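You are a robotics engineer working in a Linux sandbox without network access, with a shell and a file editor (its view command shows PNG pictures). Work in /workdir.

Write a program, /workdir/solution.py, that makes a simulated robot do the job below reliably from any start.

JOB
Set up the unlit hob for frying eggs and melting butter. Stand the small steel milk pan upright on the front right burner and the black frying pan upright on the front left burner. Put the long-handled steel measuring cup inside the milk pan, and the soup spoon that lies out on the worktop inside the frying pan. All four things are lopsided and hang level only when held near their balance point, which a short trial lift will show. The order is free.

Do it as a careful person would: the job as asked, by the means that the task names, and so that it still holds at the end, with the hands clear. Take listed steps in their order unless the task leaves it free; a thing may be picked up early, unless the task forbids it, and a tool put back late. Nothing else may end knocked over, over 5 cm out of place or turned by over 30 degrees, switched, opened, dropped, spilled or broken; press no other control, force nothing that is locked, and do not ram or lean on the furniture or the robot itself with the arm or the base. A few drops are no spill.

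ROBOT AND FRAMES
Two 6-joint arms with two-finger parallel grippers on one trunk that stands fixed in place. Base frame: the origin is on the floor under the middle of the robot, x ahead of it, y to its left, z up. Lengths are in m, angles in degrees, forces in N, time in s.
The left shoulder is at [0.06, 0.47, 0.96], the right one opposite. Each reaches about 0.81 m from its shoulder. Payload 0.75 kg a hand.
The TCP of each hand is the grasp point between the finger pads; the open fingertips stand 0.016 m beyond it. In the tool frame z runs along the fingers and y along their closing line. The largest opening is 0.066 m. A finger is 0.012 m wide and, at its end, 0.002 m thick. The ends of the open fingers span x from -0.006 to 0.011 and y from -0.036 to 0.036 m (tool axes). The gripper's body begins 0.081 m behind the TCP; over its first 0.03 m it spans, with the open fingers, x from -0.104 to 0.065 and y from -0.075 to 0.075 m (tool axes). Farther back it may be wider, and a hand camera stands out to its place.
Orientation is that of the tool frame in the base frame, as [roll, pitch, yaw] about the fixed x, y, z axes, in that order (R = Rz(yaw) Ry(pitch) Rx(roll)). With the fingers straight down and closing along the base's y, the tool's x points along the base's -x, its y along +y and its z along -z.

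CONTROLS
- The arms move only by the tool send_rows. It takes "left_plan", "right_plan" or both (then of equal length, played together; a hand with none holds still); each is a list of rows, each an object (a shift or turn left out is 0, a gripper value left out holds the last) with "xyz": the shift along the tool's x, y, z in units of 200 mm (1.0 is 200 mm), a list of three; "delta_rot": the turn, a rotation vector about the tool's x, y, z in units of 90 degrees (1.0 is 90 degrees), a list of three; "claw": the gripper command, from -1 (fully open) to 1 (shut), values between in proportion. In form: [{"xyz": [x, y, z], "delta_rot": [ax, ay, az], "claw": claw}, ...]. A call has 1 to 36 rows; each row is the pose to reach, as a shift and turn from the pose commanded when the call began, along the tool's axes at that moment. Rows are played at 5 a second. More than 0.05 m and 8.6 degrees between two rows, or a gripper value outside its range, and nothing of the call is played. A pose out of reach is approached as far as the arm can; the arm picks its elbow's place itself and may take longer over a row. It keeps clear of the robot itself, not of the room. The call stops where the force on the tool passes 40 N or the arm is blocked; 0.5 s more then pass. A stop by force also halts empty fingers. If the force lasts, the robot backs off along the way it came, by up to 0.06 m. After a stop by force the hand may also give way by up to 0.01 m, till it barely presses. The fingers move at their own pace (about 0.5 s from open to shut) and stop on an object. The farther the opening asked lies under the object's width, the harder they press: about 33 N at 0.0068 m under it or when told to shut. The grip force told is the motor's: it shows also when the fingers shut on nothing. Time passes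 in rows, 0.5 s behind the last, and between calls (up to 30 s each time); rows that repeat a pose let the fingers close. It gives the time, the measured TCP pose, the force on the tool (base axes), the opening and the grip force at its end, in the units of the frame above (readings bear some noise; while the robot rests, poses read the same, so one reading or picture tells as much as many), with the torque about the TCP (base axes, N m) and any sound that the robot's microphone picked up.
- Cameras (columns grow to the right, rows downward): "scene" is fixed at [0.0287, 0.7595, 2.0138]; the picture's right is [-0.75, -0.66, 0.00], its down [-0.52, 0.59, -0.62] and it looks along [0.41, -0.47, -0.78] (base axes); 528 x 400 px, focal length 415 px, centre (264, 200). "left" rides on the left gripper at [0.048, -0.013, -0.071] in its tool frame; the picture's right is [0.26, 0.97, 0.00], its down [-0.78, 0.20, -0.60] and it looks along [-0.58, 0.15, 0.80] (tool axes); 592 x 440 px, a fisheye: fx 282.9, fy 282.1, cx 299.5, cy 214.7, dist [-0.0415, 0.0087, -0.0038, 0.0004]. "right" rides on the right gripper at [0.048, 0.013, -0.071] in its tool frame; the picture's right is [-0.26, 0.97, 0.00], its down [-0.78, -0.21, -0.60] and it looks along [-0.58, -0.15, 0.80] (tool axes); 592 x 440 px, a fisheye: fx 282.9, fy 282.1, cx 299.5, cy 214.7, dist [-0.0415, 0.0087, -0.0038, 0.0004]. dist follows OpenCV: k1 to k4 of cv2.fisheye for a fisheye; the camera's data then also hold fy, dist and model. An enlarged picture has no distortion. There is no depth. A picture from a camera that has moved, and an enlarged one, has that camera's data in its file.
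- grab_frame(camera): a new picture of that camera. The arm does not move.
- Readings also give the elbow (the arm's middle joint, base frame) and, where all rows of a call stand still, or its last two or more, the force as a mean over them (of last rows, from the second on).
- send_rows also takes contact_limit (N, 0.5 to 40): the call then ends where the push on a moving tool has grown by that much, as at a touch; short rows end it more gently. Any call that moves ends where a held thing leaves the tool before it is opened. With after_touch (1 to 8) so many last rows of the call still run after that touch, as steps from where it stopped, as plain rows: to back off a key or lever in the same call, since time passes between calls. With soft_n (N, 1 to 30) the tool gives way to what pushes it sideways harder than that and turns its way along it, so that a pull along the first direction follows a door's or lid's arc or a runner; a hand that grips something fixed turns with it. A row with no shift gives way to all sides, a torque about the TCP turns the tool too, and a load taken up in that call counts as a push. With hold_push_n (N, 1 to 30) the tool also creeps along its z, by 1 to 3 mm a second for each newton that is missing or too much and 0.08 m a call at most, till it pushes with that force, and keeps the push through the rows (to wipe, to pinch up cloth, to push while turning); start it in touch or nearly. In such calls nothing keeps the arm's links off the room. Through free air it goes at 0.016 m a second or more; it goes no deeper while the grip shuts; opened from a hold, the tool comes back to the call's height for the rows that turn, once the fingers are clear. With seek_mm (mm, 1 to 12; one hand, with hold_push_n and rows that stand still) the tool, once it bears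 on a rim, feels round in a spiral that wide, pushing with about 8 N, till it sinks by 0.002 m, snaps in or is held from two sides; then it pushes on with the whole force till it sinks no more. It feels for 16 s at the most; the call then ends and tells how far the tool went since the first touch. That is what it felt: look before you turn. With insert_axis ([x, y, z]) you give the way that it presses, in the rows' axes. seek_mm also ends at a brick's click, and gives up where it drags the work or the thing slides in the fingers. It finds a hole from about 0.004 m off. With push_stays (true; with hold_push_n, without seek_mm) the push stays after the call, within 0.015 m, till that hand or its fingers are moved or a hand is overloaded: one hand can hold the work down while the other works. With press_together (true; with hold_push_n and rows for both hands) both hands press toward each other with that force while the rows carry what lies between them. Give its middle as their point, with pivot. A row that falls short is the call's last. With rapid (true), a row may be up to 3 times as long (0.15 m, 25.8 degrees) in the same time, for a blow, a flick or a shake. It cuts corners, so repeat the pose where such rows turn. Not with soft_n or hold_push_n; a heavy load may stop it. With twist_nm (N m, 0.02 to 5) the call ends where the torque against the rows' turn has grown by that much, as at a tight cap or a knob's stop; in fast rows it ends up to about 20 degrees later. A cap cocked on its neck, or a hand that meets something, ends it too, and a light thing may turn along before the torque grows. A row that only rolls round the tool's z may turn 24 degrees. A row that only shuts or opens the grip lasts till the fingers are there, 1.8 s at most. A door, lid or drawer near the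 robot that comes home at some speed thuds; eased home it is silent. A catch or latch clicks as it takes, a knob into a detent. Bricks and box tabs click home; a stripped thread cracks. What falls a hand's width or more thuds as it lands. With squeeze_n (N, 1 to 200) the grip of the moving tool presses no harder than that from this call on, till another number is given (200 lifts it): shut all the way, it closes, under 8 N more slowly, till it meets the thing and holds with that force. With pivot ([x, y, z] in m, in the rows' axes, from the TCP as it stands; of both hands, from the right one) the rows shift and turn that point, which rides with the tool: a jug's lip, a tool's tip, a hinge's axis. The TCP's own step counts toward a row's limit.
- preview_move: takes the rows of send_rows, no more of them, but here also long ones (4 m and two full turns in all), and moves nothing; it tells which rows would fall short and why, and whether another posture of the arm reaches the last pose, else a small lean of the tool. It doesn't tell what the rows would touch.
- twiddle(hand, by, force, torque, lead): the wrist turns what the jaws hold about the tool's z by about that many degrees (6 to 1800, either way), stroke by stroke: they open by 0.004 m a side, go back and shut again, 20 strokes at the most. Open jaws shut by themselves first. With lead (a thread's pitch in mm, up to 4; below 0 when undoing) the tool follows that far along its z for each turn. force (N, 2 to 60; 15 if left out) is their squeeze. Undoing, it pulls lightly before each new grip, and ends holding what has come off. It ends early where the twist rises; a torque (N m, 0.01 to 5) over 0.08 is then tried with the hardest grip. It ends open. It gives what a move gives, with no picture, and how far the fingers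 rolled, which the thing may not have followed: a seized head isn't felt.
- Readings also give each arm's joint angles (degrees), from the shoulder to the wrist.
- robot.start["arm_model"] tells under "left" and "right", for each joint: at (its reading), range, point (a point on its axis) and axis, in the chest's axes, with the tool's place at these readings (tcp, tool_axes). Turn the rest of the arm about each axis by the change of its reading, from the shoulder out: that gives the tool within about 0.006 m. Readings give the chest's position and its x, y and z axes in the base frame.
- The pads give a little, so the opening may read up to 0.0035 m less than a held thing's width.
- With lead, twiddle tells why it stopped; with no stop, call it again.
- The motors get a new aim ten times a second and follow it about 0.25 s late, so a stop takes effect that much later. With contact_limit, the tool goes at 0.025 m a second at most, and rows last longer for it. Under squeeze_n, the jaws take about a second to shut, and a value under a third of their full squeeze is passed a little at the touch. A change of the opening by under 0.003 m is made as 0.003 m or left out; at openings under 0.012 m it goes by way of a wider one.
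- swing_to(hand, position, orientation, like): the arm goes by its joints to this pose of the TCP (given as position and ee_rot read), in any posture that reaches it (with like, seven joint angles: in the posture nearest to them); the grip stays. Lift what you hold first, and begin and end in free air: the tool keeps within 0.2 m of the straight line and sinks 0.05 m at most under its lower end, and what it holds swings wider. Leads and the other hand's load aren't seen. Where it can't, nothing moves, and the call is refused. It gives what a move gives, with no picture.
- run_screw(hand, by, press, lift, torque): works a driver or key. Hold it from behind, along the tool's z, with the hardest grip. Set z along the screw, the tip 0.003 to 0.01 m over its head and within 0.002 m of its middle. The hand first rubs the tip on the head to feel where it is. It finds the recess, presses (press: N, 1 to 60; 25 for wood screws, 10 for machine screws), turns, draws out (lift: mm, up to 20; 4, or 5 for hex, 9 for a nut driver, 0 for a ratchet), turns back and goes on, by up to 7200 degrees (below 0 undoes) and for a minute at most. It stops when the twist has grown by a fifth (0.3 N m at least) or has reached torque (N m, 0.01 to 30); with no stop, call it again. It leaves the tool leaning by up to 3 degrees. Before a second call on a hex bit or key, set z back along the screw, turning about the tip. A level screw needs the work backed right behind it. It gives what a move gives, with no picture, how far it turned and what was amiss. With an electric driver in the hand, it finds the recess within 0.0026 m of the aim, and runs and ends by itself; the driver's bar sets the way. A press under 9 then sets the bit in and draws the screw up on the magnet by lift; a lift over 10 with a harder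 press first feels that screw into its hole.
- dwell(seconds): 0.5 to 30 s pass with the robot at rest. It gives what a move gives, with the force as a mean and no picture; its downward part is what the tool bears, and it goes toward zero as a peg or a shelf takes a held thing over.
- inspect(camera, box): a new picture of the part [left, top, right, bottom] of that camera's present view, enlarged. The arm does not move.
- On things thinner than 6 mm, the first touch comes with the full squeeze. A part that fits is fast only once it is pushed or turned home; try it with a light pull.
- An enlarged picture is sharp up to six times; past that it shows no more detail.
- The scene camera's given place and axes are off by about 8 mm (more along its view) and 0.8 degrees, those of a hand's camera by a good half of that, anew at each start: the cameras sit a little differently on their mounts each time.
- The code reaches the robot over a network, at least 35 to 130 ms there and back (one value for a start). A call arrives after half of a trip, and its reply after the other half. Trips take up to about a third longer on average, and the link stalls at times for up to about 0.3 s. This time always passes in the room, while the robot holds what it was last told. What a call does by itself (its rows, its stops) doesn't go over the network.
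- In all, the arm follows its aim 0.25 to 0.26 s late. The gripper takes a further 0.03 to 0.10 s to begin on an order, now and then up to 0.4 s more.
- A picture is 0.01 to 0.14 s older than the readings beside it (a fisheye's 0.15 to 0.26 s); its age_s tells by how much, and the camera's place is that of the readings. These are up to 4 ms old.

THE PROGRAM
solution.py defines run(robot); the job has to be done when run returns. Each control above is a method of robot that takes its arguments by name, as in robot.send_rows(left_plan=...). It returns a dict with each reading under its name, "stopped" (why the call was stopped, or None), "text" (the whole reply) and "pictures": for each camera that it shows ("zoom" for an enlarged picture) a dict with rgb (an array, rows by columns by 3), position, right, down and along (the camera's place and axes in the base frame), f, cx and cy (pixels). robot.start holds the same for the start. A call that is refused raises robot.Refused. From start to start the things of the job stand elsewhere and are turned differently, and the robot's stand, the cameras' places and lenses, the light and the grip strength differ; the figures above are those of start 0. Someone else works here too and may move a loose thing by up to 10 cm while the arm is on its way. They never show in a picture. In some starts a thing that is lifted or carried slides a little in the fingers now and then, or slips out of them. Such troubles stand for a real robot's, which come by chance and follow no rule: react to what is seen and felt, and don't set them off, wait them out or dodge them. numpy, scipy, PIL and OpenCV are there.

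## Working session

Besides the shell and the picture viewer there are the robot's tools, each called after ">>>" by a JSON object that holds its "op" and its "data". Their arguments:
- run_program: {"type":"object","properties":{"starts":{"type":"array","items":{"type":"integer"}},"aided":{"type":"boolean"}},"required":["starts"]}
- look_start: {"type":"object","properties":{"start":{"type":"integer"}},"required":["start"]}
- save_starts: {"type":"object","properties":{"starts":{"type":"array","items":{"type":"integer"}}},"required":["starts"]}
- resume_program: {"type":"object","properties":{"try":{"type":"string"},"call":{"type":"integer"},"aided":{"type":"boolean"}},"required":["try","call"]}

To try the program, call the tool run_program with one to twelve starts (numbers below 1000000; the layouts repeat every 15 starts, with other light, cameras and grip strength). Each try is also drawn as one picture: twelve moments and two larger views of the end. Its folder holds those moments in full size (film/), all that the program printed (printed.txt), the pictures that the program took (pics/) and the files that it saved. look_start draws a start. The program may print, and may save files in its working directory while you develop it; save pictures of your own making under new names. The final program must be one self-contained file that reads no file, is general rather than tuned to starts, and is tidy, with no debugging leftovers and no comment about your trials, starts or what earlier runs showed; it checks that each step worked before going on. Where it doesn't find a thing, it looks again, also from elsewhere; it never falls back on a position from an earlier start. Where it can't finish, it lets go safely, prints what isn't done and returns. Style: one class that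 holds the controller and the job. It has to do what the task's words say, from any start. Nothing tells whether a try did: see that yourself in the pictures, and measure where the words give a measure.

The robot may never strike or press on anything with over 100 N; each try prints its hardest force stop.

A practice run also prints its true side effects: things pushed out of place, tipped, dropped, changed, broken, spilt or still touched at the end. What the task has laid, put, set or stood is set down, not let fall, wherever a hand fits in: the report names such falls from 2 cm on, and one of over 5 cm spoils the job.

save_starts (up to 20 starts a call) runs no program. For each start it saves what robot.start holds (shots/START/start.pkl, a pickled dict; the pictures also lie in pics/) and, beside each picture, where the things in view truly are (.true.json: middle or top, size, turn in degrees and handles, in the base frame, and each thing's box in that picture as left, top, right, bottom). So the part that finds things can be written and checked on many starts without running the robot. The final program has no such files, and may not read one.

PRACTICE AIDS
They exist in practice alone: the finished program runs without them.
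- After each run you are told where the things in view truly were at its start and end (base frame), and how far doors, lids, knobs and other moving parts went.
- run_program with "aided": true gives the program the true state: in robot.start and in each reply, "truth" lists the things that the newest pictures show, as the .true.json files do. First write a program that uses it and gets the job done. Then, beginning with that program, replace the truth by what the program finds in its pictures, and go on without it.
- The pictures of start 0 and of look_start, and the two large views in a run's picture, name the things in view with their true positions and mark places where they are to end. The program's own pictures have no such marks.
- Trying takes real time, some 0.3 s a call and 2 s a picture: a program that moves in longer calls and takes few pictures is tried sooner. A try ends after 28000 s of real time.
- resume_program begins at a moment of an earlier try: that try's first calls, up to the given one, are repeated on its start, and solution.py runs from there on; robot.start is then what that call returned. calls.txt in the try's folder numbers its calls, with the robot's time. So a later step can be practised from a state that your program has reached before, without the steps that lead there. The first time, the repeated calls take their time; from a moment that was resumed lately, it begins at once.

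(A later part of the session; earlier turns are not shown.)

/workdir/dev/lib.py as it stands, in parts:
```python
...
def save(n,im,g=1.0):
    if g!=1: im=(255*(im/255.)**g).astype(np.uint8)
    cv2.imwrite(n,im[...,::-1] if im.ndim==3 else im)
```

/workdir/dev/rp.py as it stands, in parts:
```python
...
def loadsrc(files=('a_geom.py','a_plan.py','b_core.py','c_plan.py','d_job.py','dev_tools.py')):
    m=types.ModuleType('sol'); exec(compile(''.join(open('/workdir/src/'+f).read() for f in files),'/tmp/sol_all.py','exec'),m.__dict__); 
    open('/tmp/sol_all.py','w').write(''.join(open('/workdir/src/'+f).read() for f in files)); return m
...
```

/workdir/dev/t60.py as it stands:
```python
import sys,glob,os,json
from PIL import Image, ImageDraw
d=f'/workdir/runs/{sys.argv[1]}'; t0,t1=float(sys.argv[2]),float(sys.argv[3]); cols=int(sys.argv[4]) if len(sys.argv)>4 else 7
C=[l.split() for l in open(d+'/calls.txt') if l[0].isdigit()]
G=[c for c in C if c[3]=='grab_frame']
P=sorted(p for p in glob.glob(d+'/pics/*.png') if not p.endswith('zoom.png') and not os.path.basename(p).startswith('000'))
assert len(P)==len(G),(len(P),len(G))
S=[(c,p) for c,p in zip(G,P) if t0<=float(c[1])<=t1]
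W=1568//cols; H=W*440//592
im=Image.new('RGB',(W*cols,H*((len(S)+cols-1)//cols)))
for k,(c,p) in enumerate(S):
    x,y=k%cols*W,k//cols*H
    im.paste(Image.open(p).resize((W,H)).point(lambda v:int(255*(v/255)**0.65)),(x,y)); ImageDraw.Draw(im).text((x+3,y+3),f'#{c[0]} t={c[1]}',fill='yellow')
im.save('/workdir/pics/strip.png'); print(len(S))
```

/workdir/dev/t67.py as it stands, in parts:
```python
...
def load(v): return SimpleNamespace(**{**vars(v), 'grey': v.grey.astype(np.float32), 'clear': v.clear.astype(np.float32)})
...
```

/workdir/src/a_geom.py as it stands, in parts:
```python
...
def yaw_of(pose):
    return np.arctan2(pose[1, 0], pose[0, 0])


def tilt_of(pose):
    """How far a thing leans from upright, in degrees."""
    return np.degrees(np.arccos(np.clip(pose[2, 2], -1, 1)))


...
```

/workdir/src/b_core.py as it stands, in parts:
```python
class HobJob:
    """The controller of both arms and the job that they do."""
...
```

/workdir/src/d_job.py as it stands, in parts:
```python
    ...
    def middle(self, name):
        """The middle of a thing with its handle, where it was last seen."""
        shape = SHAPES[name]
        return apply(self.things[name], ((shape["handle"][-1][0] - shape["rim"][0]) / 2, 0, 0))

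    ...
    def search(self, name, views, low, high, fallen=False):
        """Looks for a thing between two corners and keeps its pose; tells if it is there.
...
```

View /workdir/pics/ends_049z.png

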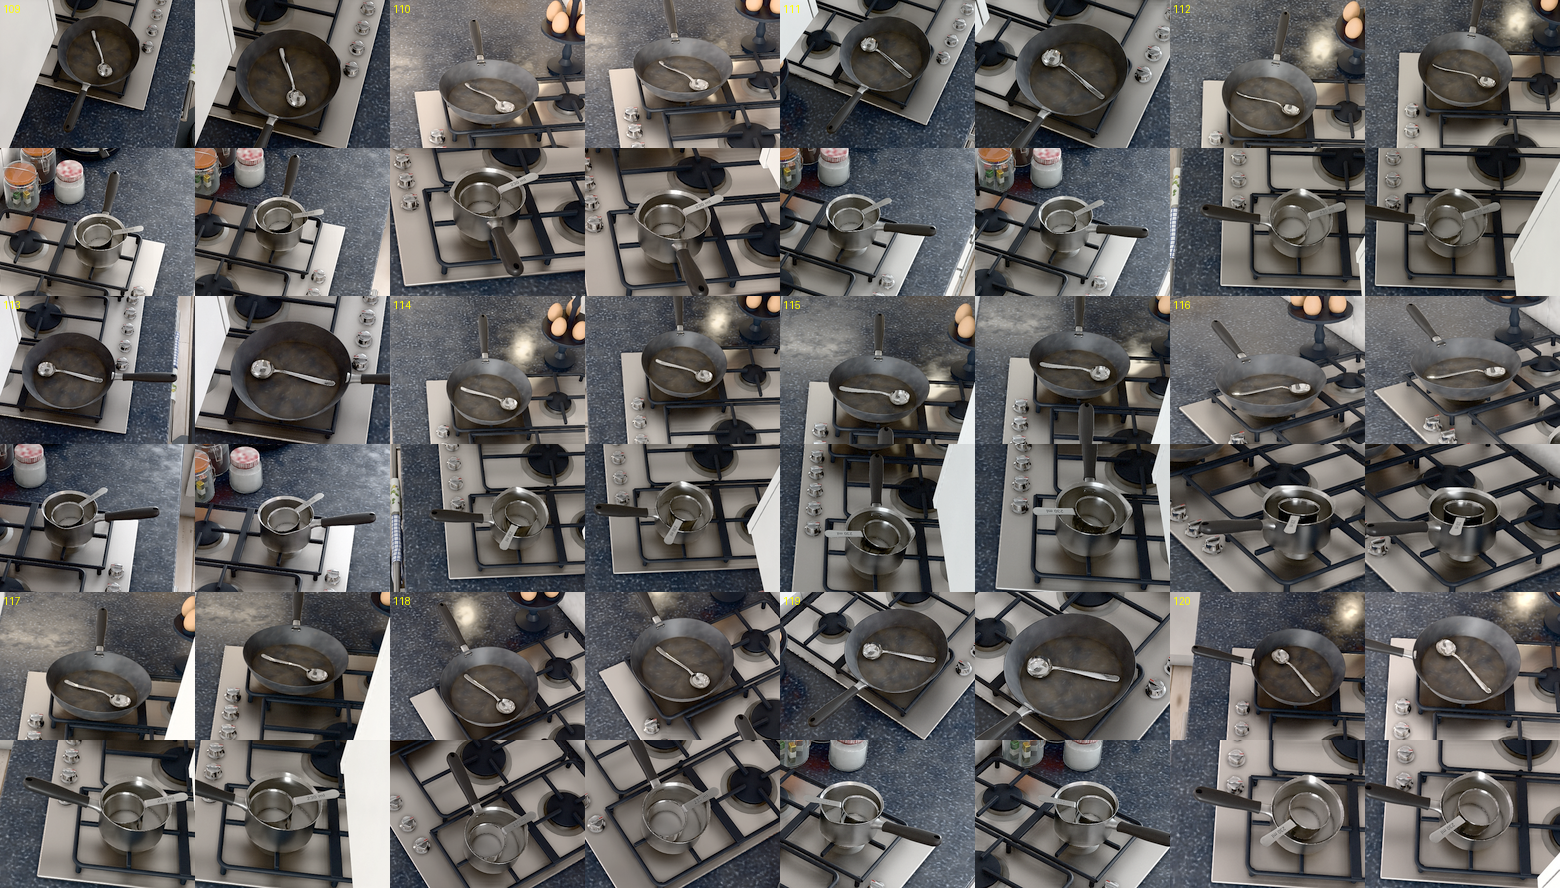

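View /workdir/pics/regrips_049.png

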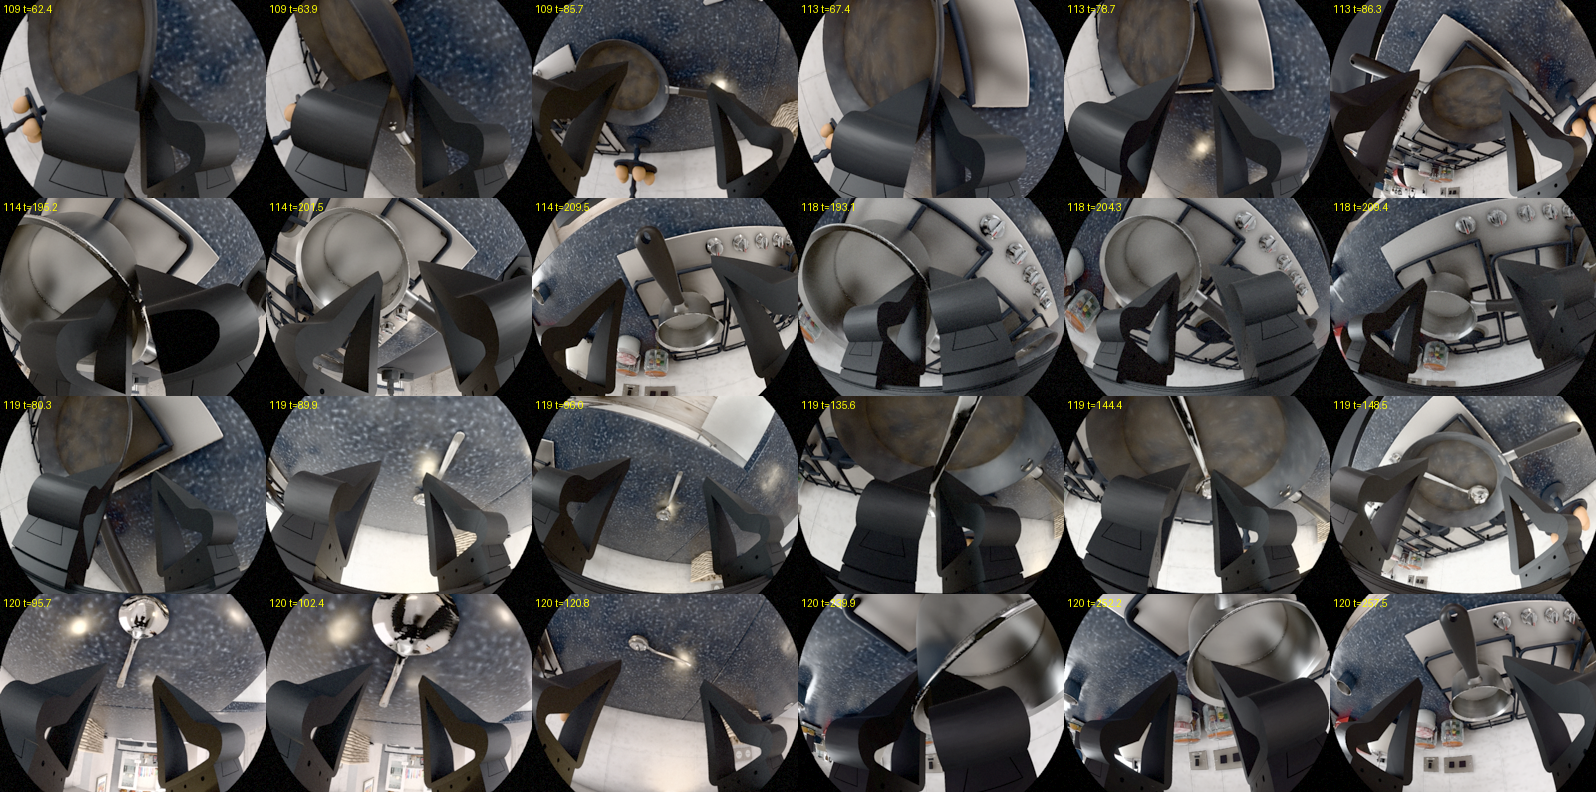

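```bash
cd /workdir && sed -n 88,116p runs/049_start120/calls.txt | tr '\n' ';'; echo; sed -n 52,75p runs/049_start109/calls.txt | tr '\n' ';'; echo
python3 dev/t60.py 049_start109 48 92 7 && cp pics/strip.png pics/a.png; python3 dev/t60.py 049_start117 48 92 7 && cp pics/strip.png pics/b.png; python3 dev/t60.py 049_start114 170 213 7 && cp pics/strip.png pics/c.png; python3 dev/t60.py 049_start120 94 140 7 && cp pics/strip.png pics/d.png
python3 - <<'E'
from PIL import Image
I=[Image.open(f'/workdir/pics/{k}.png') for k in 'abcd']; im=Image.new('RGB',(1568,sum(i.height+12 for i in I)),'white'); y=0
for i in I: im.paste(i,(0,y)); y+=i.height+12
im.save('/workdir/pics/check_049.png')
E
cd dev && python3 t64.py 049_start120 && python3 - <<'E'
import pickle, numpy as np
from types import SimpleNamespace
from rp import *
S = loadsrc(('a_geom.py','a_plan.py','b_core.py','c_plan.py','d_job.py'))
j = S.HobJob(SimpleNamespace(start=pickle.load(open('/workdir/shots/0/start.pkl','rb'))))
for c in pickle.load(open('/tmp/sp/049_start120.pkl','rb')):
    j.hob, j.things = c['hob'], dict(c['things'])
    ok = j.search('soup spoon', [SimpleNamespace(**{**vars(v), 'grey': v.grey.astype(np.float32), 'clear': v.clear.astype(np.float32)}) for v in c['views']], *c['box'], c['fallen']); p = j.things['soup spoon']
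    print(c['tag'], ok, np.round(j.middle('soup spoon'), 3), 'yaw %.0f tilt %.0f' % (np.degrees(S.yaw_of(p)), S.tilt_of(p)))
E
grep -E "^ *[0-9]" ../runs/049_start120/calls.txt | head -0; ls ../runs/049_start120/film
```

```text
88 95.5 s send_rows;89 95.7 s grab_frame;90 95.9 s inspect;91 97.2 s send_rows;92 98.5 s send_rows;93 99.3 s send_rows;94 100.4 s send_rows;95 101.5 s send_rows;96 102.3 s send_rows;97 102.4 s grab_frame;98 102.6 s inspect;99 104.0 s send_rows;100 105.0 s send_rows;101 105.9 s send_rows;102 106.8 s send_rows;103 108.5 s send_rows;104 110.0 s send_rows;105 110.8 s send_rows;106 111.9 s send_rows;107 113.4 s send_rows;108 115.4 s send_rows;109 116.7 s send_rows;110 120.6 s send_rows;111 120.8 s grab_frame;112 124.2 s send_rows;113 124.4 s grab_frame;114 124.9 s inspect;115 128.3 s send_rows;116 130.6 s send_rows;
52 62.4 s grab_frame;53 62.5 s inspect;54 63.8 s send_rows;55 63.9 s grab_frame;56 64.0 s inspect;57 66.4 s send_rows;58 67.6 s send_rows;59 68.8 s send_rows;60 69.8 s send_rows;61 70.8 s send_rows;62 71.8 s send_rows;63 72.8 s send_rows;64 73.6 s send_rows;65 74.4 s send_rows;66 75.2 s send_rows;67 76.0 s send_rows;68 77.8 s send_rows;69 79.0 s send_rows;70 81.0 s send_rows;71 82.2 s send_rows;72 85.7 s send_rows;73 85.7 s grab_frame;74 89.0 s send_rows;75 89.1 s grab_frame;
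9
13
13
6
049_start120 2
049_start120 first True [0.594 0.748 0.91 ] yaw 74 tilt 0
049_start120 #111 True [0.596 0.757 0.91 ] yaw 73 tilt 0
00_0s.png
01_16s.png
02_48s.png
03_63s.png
04_85s.png
05_101s.png
06_128s.png
07_152s.png
08_189s.png
09_229s.png
10_287s.png
11_330s.png
```

View /workdir/pics/check_049.png

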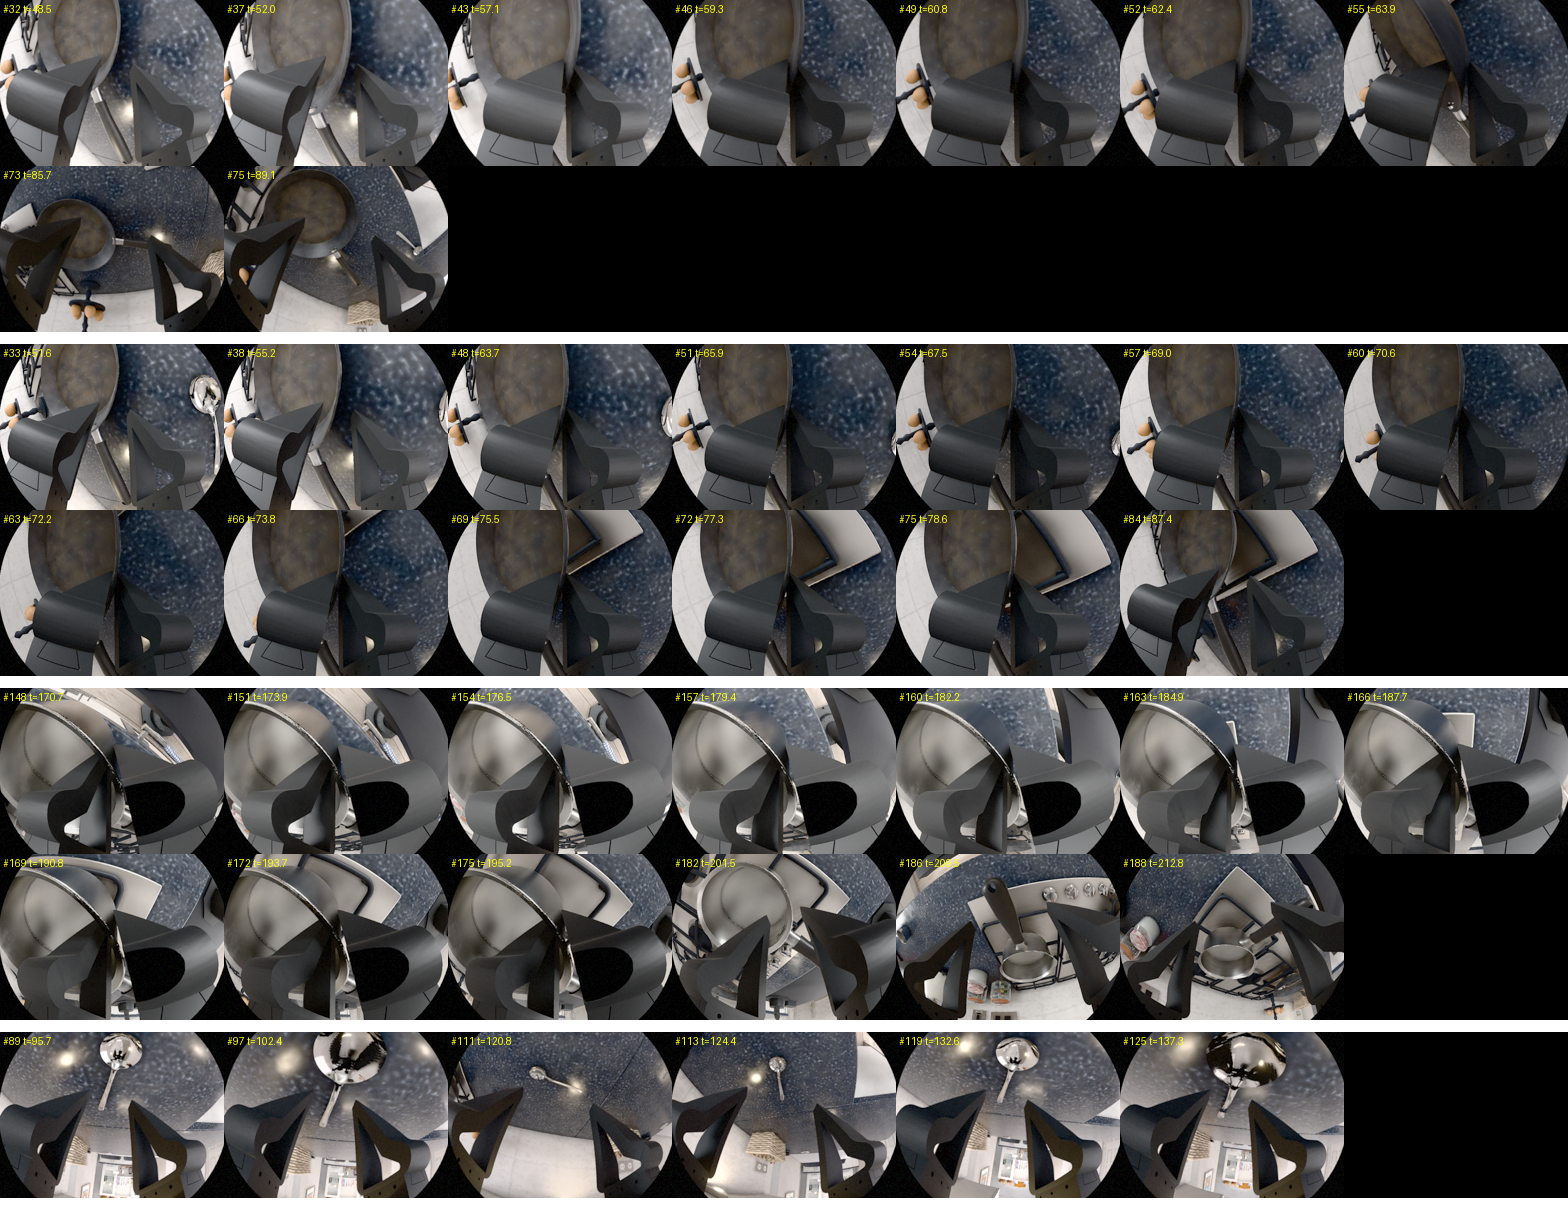

